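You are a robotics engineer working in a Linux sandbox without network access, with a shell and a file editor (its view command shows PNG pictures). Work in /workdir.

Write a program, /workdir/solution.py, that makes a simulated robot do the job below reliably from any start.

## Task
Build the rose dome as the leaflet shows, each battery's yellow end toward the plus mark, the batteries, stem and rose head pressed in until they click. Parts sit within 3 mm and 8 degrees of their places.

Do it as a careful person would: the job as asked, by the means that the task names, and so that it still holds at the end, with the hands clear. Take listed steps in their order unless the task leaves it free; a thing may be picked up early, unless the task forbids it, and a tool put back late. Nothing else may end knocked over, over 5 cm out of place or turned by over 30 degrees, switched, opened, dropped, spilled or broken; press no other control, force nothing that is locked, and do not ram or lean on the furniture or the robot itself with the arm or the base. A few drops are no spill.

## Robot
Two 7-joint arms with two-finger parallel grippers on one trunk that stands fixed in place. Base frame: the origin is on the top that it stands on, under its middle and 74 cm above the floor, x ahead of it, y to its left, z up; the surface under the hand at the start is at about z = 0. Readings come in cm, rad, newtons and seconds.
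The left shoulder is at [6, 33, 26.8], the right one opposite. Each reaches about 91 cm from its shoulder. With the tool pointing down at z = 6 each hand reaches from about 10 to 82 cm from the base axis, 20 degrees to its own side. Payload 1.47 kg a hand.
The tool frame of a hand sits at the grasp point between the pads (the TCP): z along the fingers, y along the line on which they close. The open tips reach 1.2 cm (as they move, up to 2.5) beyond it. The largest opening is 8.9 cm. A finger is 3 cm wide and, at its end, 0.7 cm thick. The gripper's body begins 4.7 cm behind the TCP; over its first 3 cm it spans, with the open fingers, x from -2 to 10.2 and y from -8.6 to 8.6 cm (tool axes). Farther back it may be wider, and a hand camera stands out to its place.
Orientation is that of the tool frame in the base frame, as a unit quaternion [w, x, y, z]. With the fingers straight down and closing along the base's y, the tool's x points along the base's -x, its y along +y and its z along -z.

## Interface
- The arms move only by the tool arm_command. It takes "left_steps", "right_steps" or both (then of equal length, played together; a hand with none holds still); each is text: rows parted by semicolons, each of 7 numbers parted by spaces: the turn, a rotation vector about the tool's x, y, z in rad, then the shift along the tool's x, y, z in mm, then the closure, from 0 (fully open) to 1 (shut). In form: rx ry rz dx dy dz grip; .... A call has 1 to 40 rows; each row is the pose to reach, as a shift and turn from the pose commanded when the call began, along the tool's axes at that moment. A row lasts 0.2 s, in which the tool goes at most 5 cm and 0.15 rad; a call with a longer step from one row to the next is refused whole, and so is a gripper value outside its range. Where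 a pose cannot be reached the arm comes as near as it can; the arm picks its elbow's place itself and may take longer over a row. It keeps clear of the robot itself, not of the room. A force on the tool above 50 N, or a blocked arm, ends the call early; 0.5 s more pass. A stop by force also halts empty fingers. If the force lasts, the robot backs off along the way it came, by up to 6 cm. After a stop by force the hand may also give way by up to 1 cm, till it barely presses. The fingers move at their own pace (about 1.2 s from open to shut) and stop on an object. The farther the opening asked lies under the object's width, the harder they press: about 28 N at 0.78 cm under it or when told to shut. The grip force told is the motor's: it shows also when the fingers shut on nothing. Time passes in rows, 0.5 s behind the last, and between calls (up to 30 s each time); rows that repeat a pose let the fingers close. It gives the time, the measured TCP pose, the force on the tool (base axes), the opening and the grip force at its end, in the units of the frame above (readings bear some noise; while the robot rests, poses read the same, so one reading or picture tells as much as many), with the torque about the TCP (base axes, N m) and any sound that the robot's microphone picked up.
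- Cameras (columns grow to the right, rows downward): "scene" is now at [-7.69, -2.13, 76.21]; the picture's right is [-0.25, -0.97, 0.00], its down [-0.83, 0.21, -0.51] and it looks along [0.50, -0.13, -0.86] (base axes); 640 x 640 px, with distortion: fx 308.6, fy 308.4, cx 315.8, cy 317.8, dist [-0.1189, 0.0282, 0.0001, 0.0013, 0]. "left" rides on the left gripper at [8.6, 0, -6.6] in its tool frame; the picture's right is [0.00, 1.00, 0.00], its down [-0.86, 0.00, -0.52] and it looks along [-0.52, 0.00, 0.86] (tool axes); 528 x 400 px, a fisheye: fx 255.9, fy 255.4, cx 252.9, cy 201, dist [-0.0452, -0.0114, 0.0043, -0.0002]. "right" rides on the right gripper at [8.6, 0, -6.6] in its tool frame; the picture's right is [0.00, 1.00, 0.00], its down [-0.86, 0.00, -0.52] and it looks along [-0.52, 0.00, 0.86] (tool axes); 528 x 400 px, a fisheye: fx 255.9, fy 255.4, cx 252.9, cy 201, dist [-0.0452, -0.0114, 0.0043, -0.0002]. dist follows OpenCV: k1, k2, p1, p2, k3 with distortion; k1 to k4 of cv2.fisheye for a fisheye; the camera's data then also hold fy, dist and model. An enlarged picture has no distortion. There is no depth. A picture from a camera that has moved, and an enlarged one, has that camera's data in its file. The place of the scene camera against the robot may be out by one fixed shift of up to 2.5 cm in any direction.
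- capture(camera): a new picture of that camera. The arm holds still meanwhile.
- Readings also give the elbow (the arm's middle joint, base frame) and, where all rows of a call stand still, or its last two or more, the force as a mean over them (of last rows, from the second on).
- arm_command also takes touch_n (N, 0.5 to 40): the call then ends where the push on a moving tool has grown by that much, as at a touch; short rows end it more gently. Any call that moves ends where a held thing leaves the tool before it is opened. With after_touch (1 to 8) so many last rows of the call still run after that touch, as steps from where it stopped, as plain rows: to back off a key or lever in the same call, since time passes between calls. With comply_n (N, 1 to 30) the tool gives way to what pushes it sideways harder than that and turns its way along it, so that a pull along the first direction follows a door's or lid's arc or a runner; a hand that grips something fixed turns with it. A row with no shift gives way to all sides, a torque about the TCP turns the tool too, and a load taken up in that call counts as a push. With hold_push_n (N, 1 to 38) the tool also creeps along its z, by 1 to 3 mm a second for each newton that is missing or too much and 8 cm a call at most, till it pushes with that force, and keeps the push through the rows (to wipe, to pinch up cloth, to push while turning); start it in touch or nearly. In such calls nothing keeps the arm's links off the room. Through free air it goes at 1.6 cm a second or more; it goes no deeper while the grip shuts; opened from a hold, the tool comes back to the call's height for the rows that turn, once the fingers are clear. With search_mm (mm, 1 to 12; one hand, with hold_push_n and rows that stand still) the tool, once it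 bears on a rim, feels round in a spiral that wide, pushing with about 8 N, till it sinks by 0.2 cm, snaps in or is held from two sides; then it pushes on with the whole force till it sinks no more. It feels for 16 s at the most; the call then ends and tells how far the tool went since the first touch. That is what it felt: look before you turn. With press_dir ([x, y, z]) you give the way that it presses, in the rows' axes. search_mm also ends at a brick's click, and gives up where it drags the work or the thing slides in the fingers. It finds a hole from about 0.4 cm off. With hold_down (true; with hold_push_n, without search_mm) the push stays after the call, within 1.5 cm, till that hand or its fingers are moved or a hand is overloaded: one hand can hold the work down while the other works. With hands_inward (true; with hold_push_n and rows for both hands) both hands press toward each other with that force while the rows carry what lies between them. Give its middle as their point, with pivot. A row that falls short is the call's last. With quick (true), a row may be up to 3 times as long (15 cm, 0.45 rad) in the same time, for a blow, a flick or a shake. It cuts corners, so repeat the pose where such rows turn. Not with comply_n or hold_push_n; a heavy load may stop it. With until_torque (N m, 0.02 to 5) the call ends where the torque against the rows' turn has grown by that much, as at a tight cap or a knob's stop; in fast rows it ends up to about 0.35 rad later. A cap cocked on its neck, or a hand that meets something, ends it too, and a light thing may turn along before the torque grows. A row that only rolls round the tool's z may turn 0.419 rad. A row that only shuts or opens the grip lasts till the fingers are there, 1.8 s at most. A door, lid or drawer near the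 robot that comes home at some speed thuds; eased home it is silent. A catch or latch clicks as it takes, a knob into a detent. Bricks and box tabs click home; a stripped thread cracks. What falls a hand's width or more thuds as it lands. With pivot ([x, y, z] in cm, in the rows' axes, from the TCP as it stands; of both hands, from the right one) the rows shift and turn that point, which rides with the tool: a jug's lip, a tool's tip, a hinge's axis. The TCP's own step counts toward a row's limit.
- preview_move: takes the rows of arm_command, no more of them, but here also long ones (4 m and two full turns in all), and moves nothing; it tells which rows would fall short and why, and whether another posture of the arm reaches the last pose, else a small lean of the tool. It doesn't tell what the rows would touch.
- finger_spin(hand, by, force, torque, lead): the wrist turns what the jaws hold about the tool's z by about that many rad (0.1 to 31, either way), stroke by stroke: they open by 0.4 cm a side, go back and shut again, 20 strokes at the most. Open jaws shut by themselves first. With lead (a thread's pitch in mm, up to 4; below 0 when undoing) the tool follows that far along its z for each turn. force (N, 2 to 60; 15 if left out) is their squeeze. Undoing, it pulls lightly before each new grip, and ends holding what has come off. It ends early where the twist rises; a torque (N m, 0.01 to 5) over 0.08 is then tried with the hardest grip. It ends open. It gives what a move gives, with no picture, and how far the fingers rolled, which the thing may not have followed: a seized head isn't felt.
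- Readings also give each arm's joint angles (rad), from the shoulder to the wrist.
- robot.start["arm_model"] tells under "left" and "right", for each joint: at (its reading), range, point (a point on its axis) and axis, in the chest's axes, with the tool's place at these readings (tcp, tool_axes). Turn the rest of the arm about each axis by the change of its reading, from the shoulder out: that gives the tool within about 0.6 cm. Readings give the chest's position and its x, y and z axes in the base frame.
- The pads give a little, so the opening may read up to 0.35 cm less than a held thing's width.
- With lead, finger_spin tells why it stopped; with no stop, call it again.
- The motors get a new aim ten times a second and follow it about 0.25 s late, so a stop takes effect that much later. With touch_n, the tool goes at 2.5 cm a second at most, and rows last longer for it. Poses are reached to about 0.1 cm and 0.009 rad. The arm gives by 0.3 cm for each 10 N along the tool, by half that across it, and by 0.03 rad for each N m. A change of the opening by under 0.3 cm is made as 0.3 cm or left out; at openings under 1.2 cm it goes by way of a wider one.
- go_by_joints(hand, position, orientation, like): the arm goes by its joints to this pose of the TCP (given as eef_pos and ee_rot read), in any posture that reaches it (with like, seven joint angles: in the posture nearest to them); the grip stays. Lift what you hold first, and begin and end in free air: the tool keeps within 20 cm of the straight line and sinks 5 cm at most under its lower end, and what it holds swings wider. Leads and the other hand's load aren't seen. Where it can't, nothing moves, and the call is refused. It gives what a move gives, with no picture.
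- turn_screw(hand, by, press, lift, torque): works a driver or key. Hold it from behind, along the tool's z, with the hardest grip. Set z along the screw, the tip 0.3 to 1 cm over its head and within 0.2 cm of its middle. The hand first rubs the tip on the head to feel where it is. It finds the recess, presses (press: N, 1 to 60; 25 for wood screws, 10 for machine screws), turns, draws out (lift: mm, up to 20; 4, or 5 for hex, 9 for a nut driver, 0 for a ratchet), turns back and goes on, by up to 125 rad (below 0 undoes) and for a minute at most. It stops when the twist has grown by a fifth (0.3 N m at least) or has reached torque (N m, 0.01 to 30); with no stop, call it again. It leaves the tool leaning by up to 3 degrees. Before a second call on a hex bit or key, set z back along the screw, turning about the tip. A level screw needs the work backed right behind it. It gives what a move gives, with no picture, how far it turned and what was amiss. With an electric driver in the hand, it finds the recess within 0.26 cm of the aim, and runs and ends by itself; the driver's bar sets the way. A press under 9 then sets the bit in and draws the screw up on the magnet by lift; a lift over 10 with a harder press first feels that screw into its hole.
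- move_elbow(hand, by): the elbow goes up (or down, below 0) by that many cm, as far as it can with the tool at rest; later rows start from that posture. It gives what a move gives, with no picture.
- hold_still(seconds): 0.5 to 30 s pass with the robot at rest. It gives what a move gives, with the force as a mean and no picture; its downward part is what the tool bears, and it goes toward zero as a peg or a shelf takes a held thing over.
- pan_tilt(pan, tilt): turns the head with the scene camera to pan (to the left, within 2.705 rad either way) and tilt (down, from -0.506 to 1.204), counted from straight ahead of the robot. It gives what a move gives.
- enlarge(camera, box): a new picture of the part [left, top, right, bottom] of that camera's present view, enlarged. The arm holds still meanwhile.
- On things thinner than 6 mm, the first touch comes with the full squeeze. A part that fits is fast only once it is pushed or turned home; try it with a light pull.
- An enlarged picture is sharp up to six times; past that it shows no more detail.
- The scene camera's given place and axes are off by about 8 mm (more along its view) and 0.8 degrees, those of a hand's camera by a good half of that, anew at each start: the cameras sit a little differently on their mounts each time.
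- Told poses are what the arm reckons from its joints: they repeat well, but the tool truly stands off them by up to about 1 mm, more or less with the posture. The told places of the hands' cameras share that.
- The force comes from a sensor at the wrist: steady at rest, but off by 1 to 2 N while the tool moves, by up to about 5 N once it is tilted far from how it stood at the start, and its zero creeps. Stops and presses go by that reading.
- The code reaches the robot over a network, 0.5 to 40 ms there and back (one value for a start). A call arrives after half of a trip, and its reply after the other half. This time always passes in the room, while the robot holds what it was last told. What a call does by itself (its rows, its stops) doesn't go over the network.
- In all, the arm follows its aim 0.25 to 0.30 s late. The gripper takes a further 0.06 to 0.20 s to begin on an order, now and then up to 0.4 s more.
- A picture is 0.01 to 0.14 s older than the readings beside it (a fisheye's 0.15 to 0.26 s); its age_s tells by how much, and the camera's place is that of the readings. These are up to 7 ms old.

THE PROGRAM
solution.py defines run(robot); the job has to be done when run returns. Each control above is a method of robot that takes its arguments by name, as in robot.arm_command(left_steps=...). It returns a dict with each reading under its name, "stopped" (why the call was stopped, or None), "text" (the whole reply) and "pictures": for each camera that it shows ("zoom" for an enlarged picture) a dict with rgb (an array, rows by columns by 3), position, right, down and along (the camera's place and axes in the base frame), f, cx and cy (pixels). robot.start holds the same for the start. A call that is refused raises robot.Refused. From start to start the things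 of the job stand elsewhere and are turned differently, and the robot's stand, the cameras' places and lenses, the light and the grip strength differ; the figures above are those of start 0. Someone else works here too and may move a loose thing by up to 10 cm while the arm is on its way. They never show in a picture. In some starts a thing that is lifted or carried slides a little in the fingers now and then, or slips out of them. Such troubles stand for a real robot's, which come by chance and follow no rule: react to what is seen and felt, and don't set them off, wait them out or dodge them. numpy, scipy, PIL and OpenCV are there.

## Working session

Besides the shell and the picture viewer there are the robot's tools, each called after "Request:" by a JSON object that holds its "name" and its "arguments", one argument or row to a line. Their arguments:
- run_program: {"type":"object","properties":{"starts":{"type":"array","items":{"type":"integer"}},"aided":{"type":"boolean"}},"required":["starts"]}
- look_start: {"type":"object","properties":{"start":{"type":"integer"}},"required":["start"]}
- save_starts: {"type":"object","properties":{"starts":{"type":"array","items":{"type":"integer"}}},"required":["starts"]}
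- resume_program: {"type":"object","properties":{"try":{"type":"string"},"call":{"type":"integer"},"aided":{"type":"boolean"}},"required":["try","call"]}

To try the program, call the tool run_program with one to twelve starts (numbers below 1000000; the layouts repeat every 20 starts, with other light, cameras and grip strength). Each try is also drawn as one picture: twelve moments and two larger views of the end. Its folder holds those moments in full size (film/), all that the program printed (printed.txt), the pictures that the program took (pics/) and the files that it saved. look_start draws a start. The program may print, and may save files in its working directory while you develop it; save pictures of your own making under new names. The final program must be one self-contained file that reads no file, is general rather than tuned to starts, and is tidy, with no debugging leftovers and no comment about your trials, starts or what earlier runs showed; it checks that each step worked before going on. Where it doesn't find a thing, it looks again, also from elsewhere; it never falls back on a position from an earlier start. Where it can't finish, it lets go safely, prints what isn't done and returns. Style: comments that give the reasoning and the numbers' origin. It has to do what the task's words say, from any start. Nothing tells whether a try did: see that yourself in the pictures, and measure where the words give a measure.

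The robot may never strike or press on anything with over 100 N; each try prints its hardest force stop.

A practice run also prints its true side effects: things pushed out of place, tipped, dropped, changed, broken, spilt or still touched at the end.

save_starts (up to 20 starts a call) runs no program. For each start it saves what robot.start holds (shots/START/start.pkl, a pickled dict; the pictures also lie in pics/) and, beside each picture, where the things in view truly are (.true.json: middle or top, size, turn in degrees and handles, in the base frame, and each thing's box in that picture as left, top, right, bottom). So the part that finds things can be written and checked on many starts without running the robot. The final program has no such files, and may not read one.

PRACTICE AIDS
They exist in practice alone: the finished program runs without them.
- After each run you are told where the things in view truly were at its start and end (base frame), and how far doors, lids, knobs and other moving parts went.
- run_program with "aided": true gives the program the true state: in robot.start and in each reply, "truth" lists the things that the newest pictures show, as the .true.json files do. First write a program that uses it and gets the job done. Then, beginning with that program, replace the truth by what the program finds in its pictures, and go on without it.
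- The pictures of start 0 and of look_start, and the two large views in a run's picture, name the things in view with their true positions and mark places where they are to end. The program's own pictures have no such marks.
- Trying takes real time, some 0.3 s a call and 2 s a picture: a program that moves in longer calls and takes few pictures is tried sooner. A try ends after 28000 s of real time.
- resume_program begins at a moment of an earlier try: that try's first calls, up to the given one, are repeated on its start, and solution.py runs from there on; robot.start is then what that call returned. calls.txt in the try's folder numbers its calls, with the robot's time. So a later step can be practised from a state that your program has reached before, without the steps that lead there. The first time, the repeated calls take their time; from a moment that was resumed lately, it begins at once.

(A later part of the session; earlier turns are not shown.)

Request:
{"name": "run_program", "arguments": {
  "starts": [140,141,142,143,144,145,146,147,148,149,158,153],
  "aided": true
}}

```text
start 140: the program ran to its end; ended at 945 s after 721 calls; force stops 0; side effects: none; picture: runs/050_start140/film.png
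truly, at the start (base frame, cm): marble dome base middle [38.2, -13.1, 3.2], turned 128.0 degrees; moss cover middle [20.2, -30.5, 2.0], turned -97.0 degrees; light ring middle [24.2, 26.2, 0.6], turned -146.0 degrees; large leaf pair middle [15.9, 15.4, 0.9], turned 141.0 degrees; small leaf trio middle [32.8, 6.0, 0.9], turned 101.0 degrees; sepal star middle [36.1, 31.0, 1.6], turned 112.0 degrees; clear dome middle [43.4, -43.6, 10.4], turned 69.0 degrees; satin bow middle [27.1, -57.3, 1.4], turned 65.0 degrees; battery middle [20.9, -14.4, 0.7], turned 47.0 degrees; battery middle [9.6, 3.4, 0.7], turned 90.0 degrees; rose stem middle [43.7, 31.6, 5.1], turned -87.0 degrees; silk rose head middle [15.5, -4.8, 2.0], turned 95.0 degrees; floral foam block middle [68.0, -60.8, 5.5], turned -99.0 degrees; leaflet middle [63.3, -15.8, 13.3], turned -89.0 degrees; floral foam block middle [68.8, -70.0, 5.5], turned -86.0 degrees; peg board middle [40.2, 22.9, 1.4], turned -87.0 degrees
truly, at the end (base frame, cm): marble dome base middle [38.1, -13.0, 3.2], turned 128.0 degrees; moss cover middle [38.2, -13.0, 4.4], turned -156.0 degrees; light ring middle [38.2, -13.0, 5.8], turned -96.0 degrees; large leaf pair middle [38.1, -13.0, 7.8], turned 127.0 degrees; small leaf trio middle [37.8, -12.5, 9.5], turned 128.0 degrees; sepal star middle [38.3, -12.8, 11.0], turned 56.0 degrees; clear dome middle [38.1, -13.0, 12.0], turned 107.0 degrees; satin bow middle [38.1, -13.0, 21.0], turned 125.0 degrees; battery middle [35.8, -14.8, 3.5], turned 128.0 degrees; battery middle [40.4, -11.2, 3.5], turned 127.0 degrees; rose stem middle [38.1, -13.0, 8.7], turned -161.0 degrees; silk rose head middle [38.1, -12.9, 14.7], turned 68.0 degrees
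leaf pair: it sits loose, 0.1 cm and 6 degrees off its place
The rose dome is built.

start 141: the program ran to its end; ended at 824 s after 650 calls; force stops 0; side effects: none; picture: runs/050_start141/film.png
truly, at the start (base frame, cm): marble dome base middle [33.2, 2.5, 3.2], turned -170.0 degrees; moss cover middle [17.3, -16.1, 2.0], turned -151.0 degrees; light ring middle [29.4, 28.4, 0.6], turned -151.0 degrees; large leaf pair middle [19.1, 30.6, 0.9], turned -153.0 degrees; small leaf trio middle [34.9, 46.8, 1.0], turned -14.0 degrees; sepal star middle [48.6, 11.6, 0.6], turned 72.0 degrees; clear dome middle [38.7, -14.6, 10.4], turned -169.0 degrees; satin bow middle [33.0, -33.3, 1.4], turned -67.0 degrees; battery middle [15.7, 1.4, 0.7], turned -145.0 degrees; battery middle [46.6, 5.3, 0.7], turned 97.0 degrees; rose stem middle [47.8, 44.0, 5.1], turned -90.0 degrees; silk rose head middle [57.7, 44.0, 2.0], turned -12.0 degrees; leaflet middle [63.9, 8.1, 13.3], turned -90.0 degrees; peg board middle [43.8, 35.5, 1.4], turned -90.0 degrees; battery rest middle [28.3, 19.5, 0.6], turned -90.0 degrees
truly, at the end (base frame, cm): marble dome base middle [33.3, 2.6, 3.2], turned -171.0 degrees; moss cover middle [33.3, 2.6, 4.4], turned -103.0 degrees; light ring middle [33.3, 2.6, 5.8], turned -171.0 degrees; large leaf pair middle [33.3, 2.5, 7.8], turned -170.0 degrees; small leaf trio middle [32.7, 2.5, 9.5], turned -171.0 degrees; sepal star middle [33.4, 2.7, 11.0], turned 44.0 degrees; clear dome middle [33.2, 2.5, 12.0], turned -137.0 degrees; satin bow middle [33.2, 2.4, 21.0], turned 8.0 degrees; battery middle [32.8, 5.4, 3.4], turned -170.0 degrees; battery middle [33.7, -0.3, 3.5], turned -171.0 degrees; rose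 stem middle [33.3, 2.6, 8.7], turned -170.0 degrees; silk rose head middle [33.3, 2.7, 14.7], turned 18.0 degrees
The rose dome is built.

start 142: the program ran to its end; ended at 918 s after 706 calls; force stops 0; side effects: none; picture: runs/050_start142/film.png
truly, at the start (base frame, cm): marble dome base middle [21.7, -1.4, 3.2], turned -96.0 degrees; moss cover middle [43.9, -6.1, 2.0], turned -87.0 degrees; light ring middle [33.5, 43.6, 0.6], turned 63.0 degrees; large leaf pair middle [42.5, 49.9, 1.9], turned 100.0 degrees; small leaf trio middle [43.1, 22.0, 0.9], turned 31.0 degrees; sepal star middle [49.8, 10.3, 0.6], turned 96.0 degrees; clear dome middle [47.6, -33.0, 10.4], turned 147.0 degrees; satin bow middle [23.0, -30.8, 1.4], turned -106.0 degrees; battery middle [37.2, 9.9, 0.7], turned 60.0 degrees; battery middle [25.0, 47.5, 0.7], turned -79.0 degrees; rose stem middle [50.3, 48.3, 5.1], turned -90.0 degrees; silk rose head middle [31.2, 27.7, 3.6], turned -73.0 degrees; leaflet middle [65.9, 1.1, 13.3], turned -86.0 degrees; peg board middle [46.3, 39.8, 1.4], turned -90.0 degrees; battery rest middle [29.2, 27.2, 0.6], turned -104.0 degrees
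truly, at the end (base frame, cm): marble dome base middle [21.7, -1.4, 3.2], turned -95.0 degrees; moss cover middle [21.7, -1.4, 4.4], turned -115.0 degrees; light ring middle [21.7, -1.3, 5.8], turned -50.0 degrees; large leaf pair middle [21.7, -1.5, 7.8], turned -92.0 degrees; small leaf trio middle [22.3, -1.2, 9.5], turned 25.0 degrees; sepal star middle [21.9, -1.4, 11.0], turned -24.0 degrees; clear dome middle [21.7, -1.4, 12.0], turned -106.0 degrees; satin bow middle [21.7, -1.4, 21.0], turned -97.0 degrees; battery middle [18.8, -1.2, 3.5], turned -95.0 degrees; battery middle [24.6, -1.7, 3.5], turned -96.0 degrees; rose stem middle [21.7, -1.4, 8.7], turned 178.0 degrees; silk rose head middle [21.6, -1.3, 14.7], turned 80.0 degrees
sepal star: the sepal star has slipped out of the fingers
The rose dome is built.

start 143: the program ran to its end; ended at 786 s after 619 calls; force stops 0; side effects: none; picture: runs/050_start143/film.png
truly, at the start (base frame, cm): marble dome base middle [42.8, 1.6, 3.2], turned 41.0 degrees; moss cover middle [11.3, -12.4, 2.0], turned 71.0 degrees; light ring middle [64.5, 31.7, 0.6], turned 3.0 degrees; large leaf pair middle [9.4, 13.4, 0.9], turned 48.0 degrees; small leaf trio middle [33.8, 56.5, 0.9], turned 41.0 degrees; sepal star middle [45.1, 18.6, 0.6], turned -162.0 degrees; clear dome middle [45.4, -23.5, 10.4], turned 5.0 degrees; satin bow middle [30.3, -19.8, 1.4], turned 59.0 degrees; battery middle [22.0, -8.4, 0.7], turned 127.0 degrees; battery middle [28.2, -7.0, 0.7], turned 64.0 degrees; rose stem middle [47.8, 44.0, 5.1], turned -90.0 degrees; silk rose head middle [31.9, 17.7, 2.2], turned 167.0 degrees; battery rest middle [26.5, 21.2, 0.6], turned -95.0 degrees; leaflet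 middle [68.2, -4.4, 13.3], turned -90.0 degrees; peg board middle [43.8, 35.5, 1.4], turned -90.0 degrees
truly, at the end (base frame, cm): marble dome base middle [42.7, 1.6, 3.2], turned 40.0 degrees; moss cover middle [42.7, 1.6, 4.4], turned 116.0 degrees; light ring middle [42.7, 1.6, 5.8], turned -50.0 degrees; large leaf pair middle [42.7, 1.7, 7.8], turned 39.0 degrees; small leaf trio middle [42.9, 1.0, 9.5], turned -79.0 degrees; sepal star middle [42.6, 1.7, 11.0], turned -178.0 degrees; clear dome middle [42.7, 1.7, 12.0], turned 23.0 degrees; satin bow middle [42.6, 1.7, 21.0], turned 39.0 degrees; battery middle [44.6, -0.6, 3.6], turned 41.0 degrees; battery middle [40.8, 3.8, 3.4], turned 40.0 degrees; rose stem middle [42.7, 1.6, 8.7], turned -117.0 degrees; silk rose head middle [42.7, 1.7, 14.7], turned 25.0 degrees
The rose dome is built.

start 144: the program ran to its end; ended at 865 s after 677 calls; force stops 0; side effects: none; picture: runs/050_start144/film.png
truly, at the start (base frame, cm): marble dome base middle [21.8, -12.1, 3.2], turned -96.0 degrees; moss cover middle [3.2, -21.6, 2.0], turned 0.0 degrees; light ring middle [37.7, -26.6, 0.6], turned -11.0 degrees; large leaf pair middle [42.6, 7.6, 0.9], turned -29.0 degrees; small leaf trio middle [34.0, 45.1, 0.9], turned 104.0 degrees; sepal star middle [37.7, -5.4, 0.6], turned -139.0 degrees; clear dome middle [41.9, -43.3, 10.4], turned 177.0 degrees; satin bow middle [15.9, -51.1, 1.4], turned -52.0 degrees; battery middle [26.3, 1.4, 0.7], turned -19.0 degrees; battery middle [35.3, -12.3, 0.7], turned -81.0 degrees; rose stem middle [42.8, 34.0, 5.1], turned -90.0 degrees; silk rose head middle [49.2, 33.5, 2.0], turned -153.0 degrees; leaflet middle [62.0,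 -17.4, 13.3], turned -93.0 degrees; battery rest middle [23.3, 9.5, 0.6], turned -90.0 degrees
truly, at the end (base frame, cm): marble dome base middle [21.8, -12.1, 3.2], turned -96.0 degrees; moss cover middle [21.8, -12.1, 4.4], turned -51.0 degrees; light ring middle [21.9, -12.1, 5.8], turned 38.0 degrees; large leaf pair middle [21.9, -12.1, 7.8], turned -97.0 degrees; small leaf trio middle [22.4, -11.8, 9.5], turned 23.0 degrees; sepal star middle [21.7, -12.1, 11.0], turned -170.0 degrees; clear dome middle [21.8, -12.1, 12.0], turned -100.0 degrees; satin bow middle [21.9, -12.1, 21.0], turned 82.0 degrees; battery middle [24.7, -12.4, 3.5], turned -96.0 degrees; battery middle [18.9, -11.8, 3.4], turned -96.0 degrees; rose stem middle [21.8, -12.1, 8.7], turned -164.0 degrees; silk rose head middle [21.9, -12.0, 14.7], turned 25.0 degrees
rose head: the rose head has slipped out of the fingers
The rose dome is built.

start 145: the program ran to its end; ended at 877 s after 672 calls; force stops 0; side effects: none; picture: runs/050_start145/film.png
truly, at the start (base frame, cm): marble dome base middle [38.6, -12.0, 3.2], turned -7.0 degrees; moss cover middle [20.1, -19.7, 2.0], turned -148.0 degrees; light ring middle [22.4, -0.5, 0.6], turned -76.0 degrees; large leaf pair middle [30.7, 30.4, 0.9], turned 85.0 degrees; small leaf trio middle [44.0, 38.1, 1.9], turned -176.0 degrees; sepal star middle [8.4, 14.2, 0.6], turned 98.0 degrees; clear dome middle [44.5, -35.6, 10.4], turned 102.0 degrees; satin bow middle [28.9, -34.9, 1.4], turned -120.0 degrees; battery middle [40.7, 4.4, 0.7], turned 104.0 degrees; battery middle [11.7, -0.9, 0.7], turned 143.0 degrees; rose stem middle [48.3, 42.4, 5.1], turned -87.0 degrees; silk rose head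 middle [21.6, 15.7, 3.2], turned -121.0 degrees; leaflet middle [60.7, -2.0, 13.3], turned -90.0 degrees; peg board middle [44.7, 33.7, 1.4], turned -87.0 degrees; battery rest middle [22.1, 15.6, 0.6], turned -86.0 degrees; floral foam block middle [68.0, -50.8, 5.5], turned -99.0 degrees
truly, at the end (base frame, cm): marble dome base middle [38.5, -11.9, 3.2], turned -7.0 degrees; moss cover middle [38.5, -11.9, 4.4], turned -156.0 degrees; light ring middle [38.5, -11.9, 5.8], turned -52.0 degrees; large leaf pair middle [38.5, -12.0, 7.8], turned 173.0 degrees; small leaf trio middle [38.3, -11.3, 9.5], turned 112.0 degrees; sepal star middle [38.4, -11.7, 11.0], turned 137.0 degrees; clear dome middle [38.4, -12.0, 12.0], turned 117.0 degrees; satin bow middle [38.4, -12.0, 21.0], turned -10.0 degrees; battery middle [38.1, -14.8, 3.5], turned -7.0 degrees; battery middle [38.9, -9.0, 3.4], turned -8.0 degrees; rose stem middle [38.5, -11.9, 8.7], turned -95.0 degrees; silk rose head middle [38.6, -11.8, 14.7], turned 10.0 degrees
leaf trio: the fingers met something on their way down
The rose dome is built.

start 146: the program ran to its end; ended at 923 s after 726 calls; force stops 0; side effects: none; picture: runs/050_start146/film.png
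truly, at the start (base frame, cm): marble dome base middle [28.5, -10.0, 3.2], turned -94.0 degrees; moss cover middle [7.9, -17.4, 2.0], turned -66.0 degrees; light ring middle [14.2, 2.8, 0.6], turned -29.0 degrees; large leaf pair middle [42.9, 0.2, 0.9], turned 157.0 degrees; small leaf trio middle [44.1, 12.5, 0.9], turned 7.0 degrees; sepal star middle [61.0, 29.1, 0.6], turned -108.0 degrees; clear dome middle [32.3, -35.0, 10.4], turned 86.0 degrees; satin bow middle [20.6, -50.3, 1.4], turned 95.0 degrees; battery middle [18.6, 18.3, 0.7], turned 172.0 degrees; battery middle [31.1, 7.8, 0.7], turned 121.0 degrees; rose stem middle [42.7, 34.3, 5.1], turned -91.0 degrees; silk rose head middle [18.0, 23.3, 2.0], turned -108.0 degrees; leaflet middle [60.4, -12.5, 13.3], turned -90.0 degrees; peg board middle [38.6, 25.9, 1.4], turned -91.0 degrees; floral foam block middle [68.0, -55.8, 5.5], turned -99.0 degrees; battery rest middle [23.3, 9.5, 0.6], turned -90.0 degrees
truly, at the end (base frame, cm): marble dome base middle [27.9, -9.9, 3.2], turned -94.0 degrees; moss cover middle [27.9, -9.8, 4.4], turned -92.0 degrees; light ring middle [27.9, -9.9, 5.8], turned -49.0 degrees; large leaf pair middle [27.9, -9.8, 7.8], turned -94.0 degrees; small leaf trio middle [28.4, -9.7, 9.5], turned 24.0 degrees; sepal star middle [27.7, -10.0, 11.0], turned -167.0 degrees; clear dome middle [27.9, -9.9, 12.0], turned 127.0 degrees; satin bow middle [27.9, -9.9, 21.0], turned 84.0 degrees; battery middle [30.8, -10.1, 3.5], turned -95.0 degrees; battery middle [25.0, -9.7, 3.6], turned -93.0 degrees; rose stem middle [27.9, -9.9, 8.7], turned 152.0 degrees; silk rose head middle [27.8, -9.8, 14.7], turned 95.0 degrees
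leaf trio: it sits loose, 0.1 cm and 6 degrees off its place
The rose dome is built.

start 147: the program ran to its end; ended at 861 s after 674 calls; force stops 0; side effects: none; picture: runs/050_start147/film.png
truly, at the start (base frame, cm): marble dome base middle [35.3, -5.9, 3.2], turned -105.0 degrees; moss cover middle [24.0, -24.3, 2.0], turned 170.0 degrees; light ring middle [49.3, -14.1, 0.6], turned -114.0 degrees; large leaf pair middle [37.8, 35.4, 1.9], turned 38.0 degrees; small leaf trio middle [19.1, 0.2, 1.7], turned 66.0 degrees; sepal star middle [32.6, 11.4, 0.6], turned 79.0 degrees; clear dome middle [46.1, -28.0, 10.4], turned -1.0 degrees; satin bow middle [29.9, -40.0, 1.4], turned -153.0 degrees; battery middle [35.4, -21.6, 0.7], turned -40.0 degrees; battery middle [61.9, 25.4, 0.7], turned 120.0 degrees; rose stem middle [47.8, 34.0, 5.1], turned -90.0 degrees; silk rose head middle [23.4, 20.9, 2.0], turned -109.0 degrees; peg board middle [43.8, 25.5, 1.4], turned -90.0 degrees; leaflet middle [66.3, -3.3, 13.3], turned -87.0 degrees; battery rest middle [16.1, -0.3, 0.6], turned -87.0 degrees
truly, at the end (base frame, cm): marble dome base middle [35.3, -5.9, 3.2], turned -104.0 degrees; moss cover middle [35.3, -5.9, 4.4], turned 156.0 degrees; light ring middle [35.4, -5.9, 5.8], turned -149.0 degrees; large leaf pair middle [35.4, -5.9, 7.8], turned -104.0 degrees; small leaf trio middle [35.9, -5.8, 9.5], turned 15.0 degrees; sepal star middle [35.3, -5.7, 11.0], turned 110.0 degrees; clear dome middle [35.4, -6.0, 12.0], turned 29.0 degrees; satin bow middle [35.4, -5.9, 21.0], turned -105.0 degrees; battery middle [38.1, -6.6, 3.6], turned -105.0 degrees; battery middle [32.5, -5.1, 3.4], turned -105.0 degrees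; rose stem middle [35.3, -5.9, 8.7], turned -102.0 degrees; silk rose head middle [35.2, -5.8, 14.7], turned 108.0 degrees
battery: the fingers closed to 0.0 cm, and not on it
bow: it sits loose, 0.1 cm and 6 degrees off its place
The rose dome is built.

start 148: the program ran to its end; ended at 952 s after 690 calls; force stops 0; side effects: none; picture: runs/050_start148/film.png
truly, at the start (base frame, cm): marble dome base middle [37.1, 5.5, 3.2], turned 0.0 degrees; moss cover middle [15.7, -17.6, 2.0], turned 173.0 degrees; light ring middle [31.1, 31.8, 0.6], turned -12.0 degrees; large leaf pair middle [28.6, 39.5, 0.9], turned -180.0 degrees; small leaf trio middle [50.3, 33.0, 1.9], turned 12.0 degrees; sepal star middle [28.1, 19.5, 0.6], turned -150.0 degrees; clear dome middle [46.9, -32.9, 10.4], turned 84.0 degrees; satin bow middle [30.9, -27.7, 1.4], turned -34.0 degrees; battery middle [22.7, -2.4, 0.7], turned 111.0 degrees; battery middle [26.7, 25.3, 0.7], turned -167.0 degrees; rose stem middle [50.0, 43.4, 5.1], turned -95.0 degrees; silk rose head middle [8.7, 12.0, 2.0], turned 88.0 degrees; leaflet middle [58.4, 0.0, 13.3], turned -90.0 degrees; peg board middle [45.2, 35.3, 1.4], turned -95.0 degrees; battery rest middle [16.8, 9.5, 0.6], turned -60.0 degrees
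truly, at the end (base frame, cm): marble dome base middle [36.9, 5.5, 3.2], turned 0.0 degrees; moss cover middle [36.9, 5.5, 4.4], turned 127.0 degrees; light ring middle [36.9, 5.5, 5.8], turned 0.0 degrees; large leaf pair middle [36.9, 5.4, 7.8], turned 178.0 degrees; small leaf trio middle [37.5, 5.5, 9.5], turned 0.0 degrees; sepal star middle [36.8, 5.6, 11.0], turned 142.0 degrees; clear dome middle [36.8, 5.4, 12.0], turned 151.0 degrees; satin bow middle [36.8, 5.4, 21.0], turned -1.0 degrees; battery middle [36.9, 2.6, 3.6], turned 0.0 degrees; battery middle [36.9, 8.4, 3.5], turned 0.0 degrees; rose stem middle [36.9, 5.5, 8.7], turned -138.0 degrees; silk rose head middle [36.9, 5.6, 14.7], turned 9.0 degrees
rose head: the right arm finds no way to the side
The rose dome is built.

start 149: the program ran to its end; ended at 849 s after 643 calls; force stops 0; side effects: none; picture: runs/050_start149/film.png
truly, at the start (base frame, cm): marble dome base middle [19.4, -7.0, 3.2], turned 111.0 degrees; moss cover middle [46.6, -22.0, 2.0], turned -83.0 degrees; light ring middle [22.4, 21.9, 0.6], turned 113.0 degrees; large leaf pair middle [29.7, 37.5, 0.9], turned 95.0 degrees; small leaf trio middle [46.4, 27.4, 1.9], turned 97.0 degrees; sepal star middle [9.2, 8.1, 0.6], turned -16.0 degrees; clear dome middle [50.3, -40.8, 10.4], turned -104.0 degrees; satin bow middle [17.3, -43.4, 1.4], turned -154.0 degrees; battery middle [22.6, -25.4, 0.7], turned 20.0 degrees; battery middle [45.2, -6.1, 0.7], turned 23.0 degrees; rose stem middle [49.7, 36.7, 5.1], turned -89.0 degrees; silk rose head middle [50.4, 14.1, 2.5], turned -126.0 degrees; peg board middle [45.9, 28.1, 1.4], turned -89.0 degrees; battery rest middle [28.3, 9.5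, 0.6], turned -90.0 degrees; leaflet middle [66.6, -6.9, 13.3], turned -93.0 degrees
truly, at the end (base frame, cm): marble dome base middle [19.4, -7.0, 3.2], turned 110.0 degrees; moss cover middle [19.5, -7.0, 4.4], turned -85.0 degrees; light ring middle [19.5, -7.0, 5.8], turned 155.0 degrees; large leaf pair middle [19.5, -7.0, 7.8], turned -70.0 degrees; small leaf trio middle [20.0, -7.2, 9.5], turned -9.0 degrees; sepal star middle [19.6, -7.1, 11.0], turned -35.0 degrees; clear dome middle [19.5, -7.0, 12.0], turned -39.0 degrees; satin bow middle [19.5, -6.9, 21.0], turned -72.0 degrees; battery middle [16.7, -8.0, 3.5], turned 110.0 degrees; battery middle [22.2, -6.1, 3.5], turned 110.0 degrees; rose stem middle [19.4, -7.0, 8.7], turned 180.0 degrees; silk rose head middle [19.4, -6.9, 14.7], turned 58.0 degrees
The rose dome is built.

start 158: the program ran to its end; ended at 856 s after 658 calls; force stops 0; side effects: none; picture: runs/050_start158/film.png
truly, at the start (base frame, cm): marble dome base middle [22.3, 5.8, 3.2], turned 5.0 degrees; moss cover middle [45.8, -14.8, 2.0], turned -89.0 degrees; light ring middle [14.9, 20.9, 0.6], turned -10.0 degrees; large leaf pair middle [39.6, 26.9, 1.9], turned 136.0 degrees; small leaf trio middle [27.1, 45.1, 0.9], turned -82.0 degrees; sepal star middle [58.6, 29.5, 0.6], turned -102.0 degrees; clear dome middle [51.4, -34.2, 10.4], turned 91.0 degrees; satin bow middle [30.2, -24.1, 1.4], turned 123.0 degrees; battery middle [41.6, -0.1, 0.7], turned 161.0 degrees; battery middle [41.3, 16.1, 0.7], turned 74.0 degrees; rose stem middle [47.8, 44.0, 5.1], turned -90.0 degrees; silk rose head middle [32.5, 29.5, 2.7], turned 2.0 degrees; battery rest middle [28.7, 24.6, 0.6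], turned -106.0 degrees; peg board middle [43.8, 35.5, 1.4], turned -90.0 degrees; leaflet middle [64.1, -1.1, 13.3], turned -90.0 degrees
truly, at the end (base frame, cm): marble dome base middle [22.4, 5.7, 3.2], turned 5.0 degrees; moss cover middle [22.4, 5.7, 4.4], turned -36.0 degrees; light ring middle [22.5, 5.7, 5.8], turned 52.0 degrees; large leaf pair middle [22.5, 5.6, 7.8], turned 180.0 degrees; small leaf trio middle [22.1, 5.2, 9.5], turned -120.0 degrees; sepal star middle [22.3, 5.8, 11.0], turned 147.0 degrees; clear dome middle [22.3, 5.6, 12.0], turned -172.0 degrees; satin bow middle [22.3, 5.7, 21.0], turned -177.0 degrees; battery middle [22.1, 8.6, 3.5], turned 6.0 degrees; battery middle [22.7, 2.8, 3.5], turned 5.0 degrees; rose stem middle [22.4, 5.7, 8.7], turned -63.0 degrees; silk rose head middle [22.4, 5.8, 14.7], turned 63.0 degrees
battery: the fingers closed to 0.0 cm, and not on it
The rose dome is built.

start 153: the program ran to its end; ended at 912 s after 697 calls; force stops 0; side effects: none; picture: runs/050_start153/film.png
truly, at the start (base frame, cm): marble dome base middle [36.9, -10.9, 3.2], turned 173.0 degrees; moss cover middle [11.8, -13.3, 2.0], turned 29.0 degrees; light ring middle [55.3, 23.8, 0.6], turned 51.0 degrees; large leaf pair middle [24.6, 38.0, 0.9], turned 131.0 degrees; small leaf trio middle [30.1, 26.6, 1.9], turned -60.0 degrees; sepal star middle [63.7, 31.2, 0.6], turned 20.0 degrees; clear dome middle [56.5, -32.5, 10.4], turned 104.0 degrees; satin bow middle [37.5, -38.5, 1.4], turned 18.0 degrees; battery middle [23.2, -9.9, 0.7], turned -36.0 degrees; battery middle [26.3, 6.6, 0.7], turned -41.0 degrees; rose stem middle [43.6, 41.2, 5.1], turned -101.0 degrees; silk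 rose head middle [50.3, 13.2, 2.0], turned 109.0 degrees; battery rest middle [28.3, 14.5, 0.6], turned -90.0 degrees; leaflet middle [66.6, -2.3, 13.3], turned -92.0 degrees; peg board middle [38.0, 33.7, 1.4], turned -101.0 degrees
truly, at the end (base frame, cm): marble dome base middle [36.8, -10.9, 3.2], turned 173.0 degrees; moss cover middle [36.8, -10.9, 4.4], turned 44.0 degrees; light ring middle [36.8, -10.8, 5.8], turned -8.0 degrees; large leaf pair middle [36.8, -10.9, 7.8], turned 172.0 degrees; small leaf trio middle [37.0, -11.4, 9.5], turned -68.0 degrees; sepal star middle [37.0, -11.0, 11.0], turned -44.0 degrees; clear dome middle [36.8, -10.8, 12.0], turned 119.0 degrees; satin bow middle [36.8, -10.8, 21.0], turned -9.0 degrees; battery middle [37.2, -8.0, 3.5], turned 174.0 degrees; battery middle [36.4, -13.7, 3.5], turned 173.0 degrees; rose stem middle [36.8, -10.9, 8.7], turned 136.0 degrees; silk rose head middle [36.7, -10.8, 14.7], turned 91.0 degrees
moss cover: the moss cover has slipped out of the fingers
The rose dome is built.
```

```bash
cd /workdir; python3 dev/sum.py runs/050* | grep -E "^##|<|!" | cut -c1-260; python3 dev/sum.py runs/050_start158 runs/050_start146 | grep -E "pair|trio|star|batt" | cut -c1-200
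```

```text
## 050_start140
pair: g.61 c1.34 b.65z-.01 h[-.05 .01 .].65 v5.54 v-.05 b.68z-.01 i[. -.05 -.03]t5.9 .73 <TROUBLE leaf pair it sits loose, 0.1 cm and 6 degrees off its place>
bow: g.75 c2.24 b.58z-.02 h[.08 -.03 .].61 v2.69 v-.02 i[.03 .04 -.04]t2.6 .67 b.89z-. i[-.01 -.02 .]t0.0 .72 <END 945.1>
## 050_start141
bow: g.83 c2.23 b.69z-.02 h[.06 -.05 .01].50 v2.73 v-.03 i[-.02 -.07 -.02]t1.5 .83 b.98z-. i[.14 -.08 -.]t0.0 .83 v-.03 b.94z-. i[.01 -.09 -.]t0.0 .76 <END 824.0>
## 050_start142
star: g.65 c3.46 <SLIP sepal star [42.36 2.55 9.68] 0.0 18.3 stopped (left hand): the held thing left the tool; the commanded po> <TROUBLE sepal star the sepal star has slipped out of the fingers>
star: !SHORT <FIND sepal star> g.62 c3.46 b.66z-. h[-.08 -.04 .].55 v-.1 b.67z. i[.03 .02 -.1]t0.6 .60 R
bow: g.67 c2.21 b.56z-.04 h[.02 .13 .01].73 v-.05 i[-.03 -.04 -.05]t1.6 .49 b.96z-. i[.02 .02 -.]t0.0 .85 <END 918.4>
## 050_start143
bow: g.70 c2.17 b.57z-.01 h[-.05 -.14 .01].53 v-.01 i[-.01 .03 -.06]t1.2 .54 b.95z-. i[-.12 .1 -.]t0.0 .39 <END 786.5>
## 050_start144
head: g.90 g.99 c5.04 *thud <SLIP rose head [42.96 5.56 11.14] 2.2 1.7 stopped (left hand): the held thing left the tool; the commanded pos> <TROUBLE rose head the rose head has slipped out of the fingers>
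head: <FIND rose head> g.00 c5.04 b.62z-. h[.19 .05 -.09].00 *snap v-.05 b.84z-.01 i[.3 -.11 .14]t0.0 .00 L
bow: g.84 c2.37 b.61z-.03 h[-.1 -.03 -.].67 v2.49 v.1 i[-.01 -.09 .03]t1.1 .46 b.85z-. i[.04 .01 -.]t0.0 .82 <END 864.8>
## 050_start145
trio: g.63 <TROUBLE leaf trio the fingers met something on their way down>
bow: g.65 c2.24 b.66z-. h[-.08 -.03 .].46 v2.66 v-. i[.03 -.03 .03]t2.1 .75 b.95z-. i[-.07 -.08 -.]t0.0 .69 <END 877.0>
## 050_start146
battery: <MAKE WAY rose head> g.79 c4.76 h[.14 -. -.16].00 v.23 g.80 c1.45 b.71z.01 h[.01 -.01 -.].86 v.56 p7.2 *snap p5.2 b.67z.03 i[-.05 -.01 .04]t0.5 .56 R
trio: g.50 c4.73 b.64z-.02 h[-.07 -.09 .].55 v.05 b.67z-.02 i[.06 . .01]t6.4 .71 <TROUBLE leaf trio it sits loose, 0.1 cm and 6 degrees off its place>
bow: g.63 c2.2 b.63z-.03 h[-.03 -.09 -.].57 v2.67 v-. i[.07 .02 .01]t1.6 .62 b.93z-. i[-.01 .01 .]t0.0 .88 <END 922.8>
## 050_start147
 <MOVED base [34.74 -5.77 -0. ] [35.98 -6.64 -0. ]> tips right 1.0 free [0.016, -0.005, 0.013] [-0.12  0.33  0.01] tips left 1.0 free [-0.027, -0.034, 0.008] [-0.32 -0.14 -0.27]
battery: g.75 c0.0 <TROUBLE battery the fingers closed to 0.0 cm, and not on it>
battery: <MOVED battery [61.98 25.29 -0.06] [55.73 31.54 0. ]> g.76 c1.44 b.76z-.01 h[.03 -.05 .01].90 v.57 p9.3 *snap p9.3 b.73z.02 i[-.08 -. .07]t0.0 .55 L
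bow: g.70 c2.16 b.57z-.01 h[-.09 .07 -.].64 v2.83 v.12 i[-.04 -.06 -.01]t5.7 .45 <TROUBLE bow it sits loose, 0.1 cm and 6 degrees off its place>
bow: g.42 c2.91 b.69z-.04 h[-.05 .05 -.].50 v2.37 v.01 i[.02 .02 .01]t0.4 .66 b.91z. i[.07 -.07 .]t0.0 .85 <END 861.0>
## 050_start148
head: g.85 <TROUBLE rose head the right arm finds no way to the side>
bow: g.83 c2.2 b.54z.01 h[-.1 .11 -.01].60 v2.68 v-.03 i[.03 -.07 -.]t1.5 .63 b.97z. i[-.05 -.08 .]t0.0 .75 <END 951.8>
## 050_start149
bow: g.74 c2.16 b.58z-.03 h[.02 -.04 -.].79 v2.41 v. i[.01 .01 -.04]t1.6 .50 b.93z-. i[.02 .03 -.]t0.0 .93 <END 848.6>
## 050_start153
cover: g.72 c2.39 <SLIP moss cover [ 11.79 -13.42 5.33] 0.0 18.9 stopped in row 6 (left hand): the held thing left the tool; the > <TROUBLE moss cover the moss cover has slipped out of the fingers>
cover: <FIND moss cover> !refused g.72 c2.48 b.64z-.01 h[.03 -.01 .02].87 v-.12 b.68z-.03 i[.01 -.01 -.03]t0.0 .70 L
bow: g.77 c2.2 b.52z-.02 h[.01 .11 .01].54 v-.03 i[-.01 .05 -.1]t1.9 .60 b.87z. i[-. .05 -.]t0.0 .70 <END 911.9>
## 050_start158
battery: g.80 c0.0 <TROUBLE battery the fingers closed to 0.0 cm, and not on it>
battery: <MOVED battery [41.45 -0.09 -0.14] [36.95 -2.59 0. ]> g.79 c1.44 b.76z.01 h[-.18 -.12 .01].89 v.44 p13.6 *snap p8.2 b.75z-.01 i[-.01 .03 .04]t0.2 .55 R
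bow: g.70 c2.27 b.45z-.03 h[.12 -.03 .].52 v2.67 v.09 i[-.11 .05 -.07]t1.4 .54 b.99z-. i[-.04 -.07 .]t0.0 .80 <END 856.2>
## 050_start158
battery: g.78 c1.44 b.79z-.04 h[-.04 .04 .01].88 v.52 p3.4 *snap p4.7 b.79z-. i[-.03 .07 .02]t0.9 .49 L
battery: g.80 c0.0 <TROUBLE battery the fingers closed to 0.0 cm, and not on it>
battery: <MOVED battery [41.45 -0.09 -0.14] [36.95 -2.59 0. ]> g.79 c1.44 b.76z.01 h[-.18 -.12 .01].89 v.44 p13.6 *snap p8.2 b.75z-.01 i[-.01 .03 .04]t0.2 .55 R
pair: g.61 g.63 c1.36 b.64z-.01 h[-.03 -.05 .].66 v-.04 b.62z-.01 i[.04 -.03 -.06]t4.5 .78 L
trio: g.67 c4.77 b.59z-.01 h[.04 .04 .01].60 v-.07 b.63z-.01 i[.03 -.05 -.]t4.3 .74 L
star: g.57 c3.44 b.64z-. h[-.1 -.02 .].54 v-.18 b.61z-.01 i[.06 -.01 -.15]t0.4 .59 L
## 050_start146
battery: <MAKE WAY rose head> g.79 c4.76 h[.14 -. -.16].00 v.23 g.80 c1.45 b.71z.01 h[.01 -.01 -.].86 v.56 p7.2 *snap p5.2 b.67z.03 i[-.05 -.01 .04]t0.5 .56 R
battery: g.74 c1.45 b.67z.04 h[.09 -.02 .].84 v.48 p41.1 b.68z.02 h[.01 -.01 .].86 v.6 p6.7 *snap p12.8 b.67z.03 i[.02 -.13 .02]t0.7 .54 R
pair: g.51 c1.36 b.72z-.03 h[-.06 .07 .].54 v.04 b.70z-.03 i[.01 .12 -.03]t0.0 .68 L
trio: g.50 c4.73 b.64z-.02 h[-.07 -.09 .].55 v.05 b.67z-.02 i[.06 . .01]t6.4 .71 <TROUBLE leaf trio it sits loose, 0.1 cm and 6 degrees off its place>
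trio: g.63 c4.84 b.57z-.02 h[-.06 .1 .02].64 v-.04 b.58z-.02 i[-.02 -.01 -.02]t1.4 .68 L
star: g.51 c3.45 b.49z-. h[.02 .02 .01].64 v-.13 b.53z-. i[-.02 .01 -.1]t0.2 .61 L
```

```bash
cd /workdir && grep -B8 -A4 "no way to the side" runs/050_start148/log.txt | cut -c1-220; echo; grep -B7 -A7 "met something" runs/050_start145/log.txt | cut -c1-200; echo; awk '/===== battery/{n++} n==2' runs/050_start146/log.txt | grep -E "^(plan|base|held|lowered|  press|STOP|HEARD|inspect)" | cut -c1-150 | head -30; grep SHORT runs/050_start142/log.txt | cut -c1-400
```

```text
  [071_glance_dome cpu 55]
glance dome right [ 46.84 -33.25   0.  ] missing []
  [072_glance_head cpu 55]
glance rose head right [ 7.82 11.85  2.5 ] missing []
plan rose head 7 [(5.1, 'r', 1.48, 0.66), (5.2, 'r', 1.31, 0.61), (5.4, 'r', 1.13, 0.6)]
  [073_take_head cpu 61]
gauge [11.66 12.19  1.36] moved [ 0.17  0.07 -3.17] yaw 6.2 tilt 77.4 score 0.85
plan rose head 19 [(3.3, 'r', 1.31, 1.37), (3.4, 'r', 1.48, 1.27), (3.4, 'r', 1.13, 1.18)]
TROUBLE rose head the right arm finds no way to the side
===== rose head 727.8
plan rose head 19 [(2.9, 'r', 1.31, 1.37), (3.0, 'r', 1.13, 1.18), (3.1, 'r', 1.48, 1.27)]
  [074_glance_dome cpu 94]
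glance dome right [ 46.84 -33.25   0.  ] missing []

  [055_glance_dome cpu 44]
glance dome left [ 44.6  -35.79   0.  ] missing []
  [056_glance_trio cpu 44]
glance leaf trio left [44.65 38.09  1.  ] missing []
plan leaf trio 48 [(1.5, 'l', -0.0, 0.69), (1.6, 'l', -0.0, 0.69), (1.6, 'l', -0.0, 0.69)]
  [057_take_trio cpu 46]
gauge [44.51 38.2   0.96] moved [-0.14  0.11 -0.04] yaw 64.0 tilt 0.0 score 0.63
TROUBLE leaf trio the fingers met something on their way down
===== leaf trio 524.3
plan leaf trio 50 [(1.7, 'l', -0.0, 0.65), (1.7, 'l', -0.0, 0.65), (1.9, 'l', -0.0, 0.65)]
  [058_glance_dome cpu 46]
glance dome left [ 44.35 -35.79   0.  ] missing []
  [059_glance_trio cpu 47]
glance leaf trio left [44.75 38.2   1.  ] missing []
plan leaf trio 48 [(1.6, 'l', -0.0, 0.69), (1.6, 'l', -0.0, 0.69), (1.8, 'l', -0.0, 0.69)]

plan battery 23 [(2.9, 'r', 0.22, 0.73), (2.9, 'r', -0.0, 0.7), (3.2, 'r', -0.0, 0.7)]
plan battery 23 [(2.7, 'r', 0.22, 0.73), (2.8, 'r', -0.0, 0.7), (3.1, 'r', -0.0, 0.7)]
base [28.45 -9.81  0.04] moved [-0.01 -0.05  0.04] yaw -93.8 score 0.67 top [-0.    0.01  0.01] 0.68
held [ 0.09 -0.02  0.  ] [-0.01 -0.59  0.27] score 0.84 gap 1.45
lowered [ 0.02 -0.08  0.48] F [-0.1  0.5 -2.1] M [0.02, -0.12, 0.05] 1.45 3
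  press [25.15 -9.4   6.13] [ 1.3 -1.   4. ] 1.45
  press [25.1  -9.38  6.05] [ 3.2 -0.5  5.9] 1.45
  press [25.08 -9.4   5.92] [4.4 0.6 5.4] 1.45
  press [25.09 -9.42  5.77] [4.  1.9 9.9] 1.45
  press [25.09 -9.42  5.77] [ 3.7  2.6 12.7] 1.45
  press [25.08 -9.42  5.76] [ 5.2  0.9 19.8] 1.45
  press [25.08 -9.42  5.75] [ 4.6  0.7 24.8] 1.45
  press [25.08 -9.41  5.74] [ 3.8 -0.8 32.8] 1.45
  press [25.08 -9.42  5.74] [ 3.9  1.  36.6] 1.45
  press [25.07 -9.42  5.73] [ 6.1  0.1 41.1] 1.45
base [27.9  -9.86  0.02] moved [-0.55 -0.05 -0.02] yaw -93.8 score 0.68 top [-0.  0.  0.] 0.69
held [ 0.01 -0.01  0.  ] [-0.01  0.57 -0.01] score 0.86 gap 1.45
lowered [-0.03 -0.01  0.6 ] F [-0.4  0.7 -1.6] M [0.01, -0.07, 0.06] 1.45 3
  press [24.56 -9.36  6.22] [ 1.3 -0.5  3.8] 1.45
  press [24.57 -9.37  6.1 ] [1.3 1.7 5.9] 1.45
  press [24.55 -9.37  6.02] [3.8 2.7 6.5] 1.45
  press [24.51 -9.38  5.77] [4.8 3.9 6.7] 1.45
HEARD snap
  press [24.51 -9.38  5.76] [ 4.1  3.4 12.8] 1.45
base [27.9  -9.8   0.03] moved [0.   0.06 0.01] yaw -94.3 score 0.67 top [-0.    0.01  0.01] 0.67
inspect [ 0.02 -0.13  0.02] turn 0.7 score 0.54
plan moss cover 42 [(4.4, 'r', 0.42, 3.45), (4.8, 'r', 0.42, 3.45), (4.9, 'r', -0.22, 3.44)]
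plan moss cover 41 [(4.7, 'r', 0.22, 3.44), (4.8, 'r', 0.42, 3.45), (4.9, 'r', 0.22, 3.44)]
base [27.9  -9.8   0.04] moved [0.07 0.03 0.04] yaw -94.0 score 0.76 top [0.   0.   0.01] 0.75
held [-0.02 -0.04  0.02] [-0.4   0.47  0.  ] score 0.74 gap 2.49
SHORT [42.9   3.37 19.48] [42.34  2.83 19.52] [ 0.56  0.04  0.11  2.09  0.    1.   -2.21] [12.15] [-0.1 -0.2  0.2] ['clock: 618.3', "left joints allow a turn about the tool's z of: [0.698, -5.236]"]
```

```bash
cd /workdir && for p in ring pair trio star bow; do echo -n "$p: "; python3 dev/sum.py runs/04[4-79]* runs/050* | grep "^$p" | grep -o "\]t[0-9.]*" -m 1000 | sed 's/\]t//' | grep -v "^0.0$" | sort -n | tr '\n' ' '; echo; done; for s in 158 140; do awk '/===== leaf pair/{f=1} /===== sepal/{f=0} f' runs/050_start$s/log.txt | grep -E "^(plan|gauge|closed|base|held|lowered|inspect)" | cut -c1-140; done
```

```text
ring: 0.1 0.1 0.1 0.1 0.1 0.1 0.1 0.1 0.2 0.2 0.2 0.2 0.2 0.2 0.2 0.3 0.3 0.3 0.3 0.3 0.5 0.5 0.7 1.0 1.2 1.6 2.3 5.0 7.5 20.1 
pair: 0.1 0.1 0.1 0.1 0.1 0.2 0.2 0.3 0.3 0.5 0.5 0.8 0.8 0.9 1.0 1.1 2.0 2.0 2.8 3.2 3.5 4.5 4.5 5.9 5.9 
trio: 0.1 0.1 0.2 0.2 0.3 0.4 0.5 0.6 0.6 0.7 0.8 0.9 0.9 0.9 1.2 1.4 1.6 2.2 2.3 2.5 3.6 4.3 6.4 
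star: 0.1 0.1 0.2 0.2 0.3 0.3 0.4 0.4 0.5 0.5 0.5 0.6 0.7 0.8 0.8 0.9 1.0 1.1 1.3 1.3 1.5 1.8 
bow: 0.4 0.4 0.7 0.9 0.9 1.0 1.0 1.1 1.1 1.2 1.3 1.3 1.3 1.3 1.4 1.4 1.4 1.4 1.4 1.5 1.5 1.5 1.5 1.6 1.6 1.6 1.6 1.6 1.6 1.6 1.6 1.6 1.7 1.7 1.7 1.7 1.8 1.8 1.8 1.9 1.9 2.1 2.1 2.1 2.2 2.4 2.6 2.6 2.7 4.2 5.7 9.0 9.8 10.0 10.8 13.1 20.6 
plan leaf pair 6 [(11.1, 'l', 0.42, -0.02), (11.6, 'r', 0.42, -0.02), (11.8, 'r', -0.42, -0.02)]
plan leaf pair 12 [(10.0, 'l', 0.42, 0.06), (10.6, 'r', 0.42, 0.06), (10.7, 'r', -0.42, 0.06)]
gauge [39.49 26.95  0.9 ] moved [-0.14  0.11 -0.1 ] yaw 136.1 tilt 0.0 score 0.61
plan leaf pair 8 [(11.2, 'l', 0.42, -0.05), (12.0, 'r', 0.42, -0.05), (12.2, 'r', -0.42, -0.05)]
gauge [39.51 26.93  0.92] moved [ 0.02 -0.03  0.01] yaw 136.4 tilt 0.0 score 0.63
closed 1.36 27.7 off [-0.    0.04  0.01] F [0.2 0.1 0.7]
base [22.39  5.73 -0.01] moved [ 0.05  0.02 -0.01] yaw 4.8 score 0.64 top [ 0.    0.   -0.02] 1.00
held [-0.03 -0.05  0.  ] [0.19 0.17 0.43] score 0.66 gap 1.36
lowered [-0.03  0.02 -0.04] F [0.5 0.2 0.5] M [0.02, 0.06, -0.01] 1.36 3
base [22.39  5.74 -0.01] moved [-0.    0.01  0.02] yaw 4.8 score 0.62 top [-0.02  0.   -0.02] 0.86
inspect [ 0.04 -0.03 -0.06] turn 4.5 score 0.78
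plan leaf trio 28 [(2.9, 'l', 0.22, 0.73), (3.1, 'l', -0.0, 0.69), (3.1, 'l', 0.22, 0.73)]
plan leaf trio 28 [(3.1, 'l', 0.22, 0.73), (3.3, 'l', 0.22, 0.73), (3.5, 'l', -0.0, 0.69)]
gauge [26.89 45.63 -0.08] moved [-0.01  0.01 -0.08] yaw 38.7 tilt 0.0 score 0.67
closed 4.77 27.0 off [0.01 0.04 0.04] F [0.2 0.4 0.2]
base [22.36  5.69 -0.01] moved [-0.01 -0.05 -0.01] yaw 4.8 score 0.59 top [ 0.03  0.02 -0.02] 0.98
held [0.04 0.04 0.01] [ 0.1  -0.25  0.73] score 0.60 gap 4.77
lowered [-0.04  0.   -0.07] F [-0.7  0.7  0.6] M [-0.06, 0.02, 0.02] 4.77 3
base [22.38  5.7  -0.01] moved [-0.02 -0.01  0.02] yaw 4.8 score 0.63 top [ 0.03  0.02 -0.02] 0.93
inspect [ 0.03 -0.05 -0.  ] turn 4.3 score 0.74
plan leaf pair 8 [(4.2, 'l', 0.42, 1.4), (4.4, 'r', 0.42, 1.4), (5.1, 'l', -0.42, 1.4)]
plan leaf pair 8 [(4.4, 'r', 0.42, 1.4), (4.5, 'l', 0.42, 1.4), (5.4, 'l', -0.42, 1.4)]
gauge [15.92 15.38 -0.06] moved [-0.02  0.05 -0.06] yaw 140.6 tilt 0.0 score 0.61
closed 1.34 28.3 off [-0.06 -0.02  0.01] F [ 0.4 -0.1 -0.2]
base [ 38.21 -13.06  -0.01] moved [ 0.07 -0.07 -0.01] yaw 127.7 score 0.65 top [-0.01  0.03 -0.01] 0.87
held [-0.05  0.01  0.  ] [0.12 0.24 0.37] score 0.65 gap 1.34
lowered [-0.02 -0.03  5.54] F [-0.3  0.3  0.5] M [0.04, 0.04, 0.01] 1.34 3
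lowered [-0.06  0.07 -0.05] F [-0.6  1.   1.1] M [0.02, 0.08, 0.03] 1.34 6
base [ 38.2  -13.08  -0.01] moved [-0.   -0.05  0.  ] yaw 127.7 score 0.68 top [-0.01  0.07 -0.  ] 0.83
inspect [ 0.   -0.05 -0.03] turn 5.9 score 0.73
plan leaf pair 14 [(4.7, 'r', 0.42, 8.15), (4.8, 'r', -0.42, 8.15), (4.8, 'r', -0.42, 8.15)]
plan leaf pair 14 [(4.8, 'r', 0.42, 8.15), (4.9, 'r', -0.42, 8.15), (4.9, 'r', -0.42, 8.15)]
gauge [ 38.24 -13.09   6.79] moved [ 0.06 -0.03  0.03] yaw 134.1 tilt 0.0 score 0.55
closed 1.34 28.2 off [-0.01  0.08 -0.04] F [-0.1  0.3 -0.3]
base [ 38.17 -12.99  -0.03] moved [-0.02  0.02 -0.02] yaw 127.7 score 0.73 top [ 0.02 -0.03  0.  ] 0.91
held [0.   0.05 0.  ] [-0.01  0.78 -1.12] score 0.51 gap 1.34
lowered [-0.02 -0.04  0.03] F [-0.2  0.2  0.7] M [-0.11, -0.02, -0.01] 1.34 3
base [ 38.16 -12.99  -0.03] moved [-0.02  0.03  0.  ] yaw 127.7 score 0.68 top [ 0.03 -0.04  0.  ] 0.94
inspect [-0.02  0.02  0.  ] turn 0.5 score 0.64
plan leaf trio 76 [(1.2, 'r', -0.0, 0.69), (1.2, 'r', -0.0, 0.69), (1.3, 'r', -0.0, 0.69)]
plan leaf trio 76 [(1.1, 'r', -0.0, 0.69), (1.3, 'r', -0.0, 0.69), (1.3, 'r', -0.0, 0.69)]
gauge [32.91  5.33 -0.04] moved [-0.05 -0.1  -0.04] yaw 100.7 tilt 0.0 score 0.70
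closed 4.83 28.0 off [ 0.01 -0.05  0.01] F [-0.1  0.  -0.5]
base [ 38.19 -13.04  -0.  ] moved [-0.01 -0.01 -0.  ] yaw 127.7 score 0.48 top [ 0.01  0.01 -0.  ] 0.78
held [-0.39  0.12  0.1 ] [2.12 0.27 6.79] score 0.66 gap 4.77
lowered [-0.    0.02  3.68] F [ 0.  -0.4  0.5] M [-0.03, 0.01, 0.01] 4.77 3
lowered [ 0.04 -0.05 -0.09] F [-0.4 -1.2  1.2] M [-0.01, 0.01, 0.01] 4.74 6
base [ 38.19 -13.02  -0.01] moved [ 0.  0. -0.] yaw 127.7 score 0.52 top [-0.    0.01  0.01] 0.62
inspect [ 0.01  0.03 -0.02] turn 0.6 score 0.65
```

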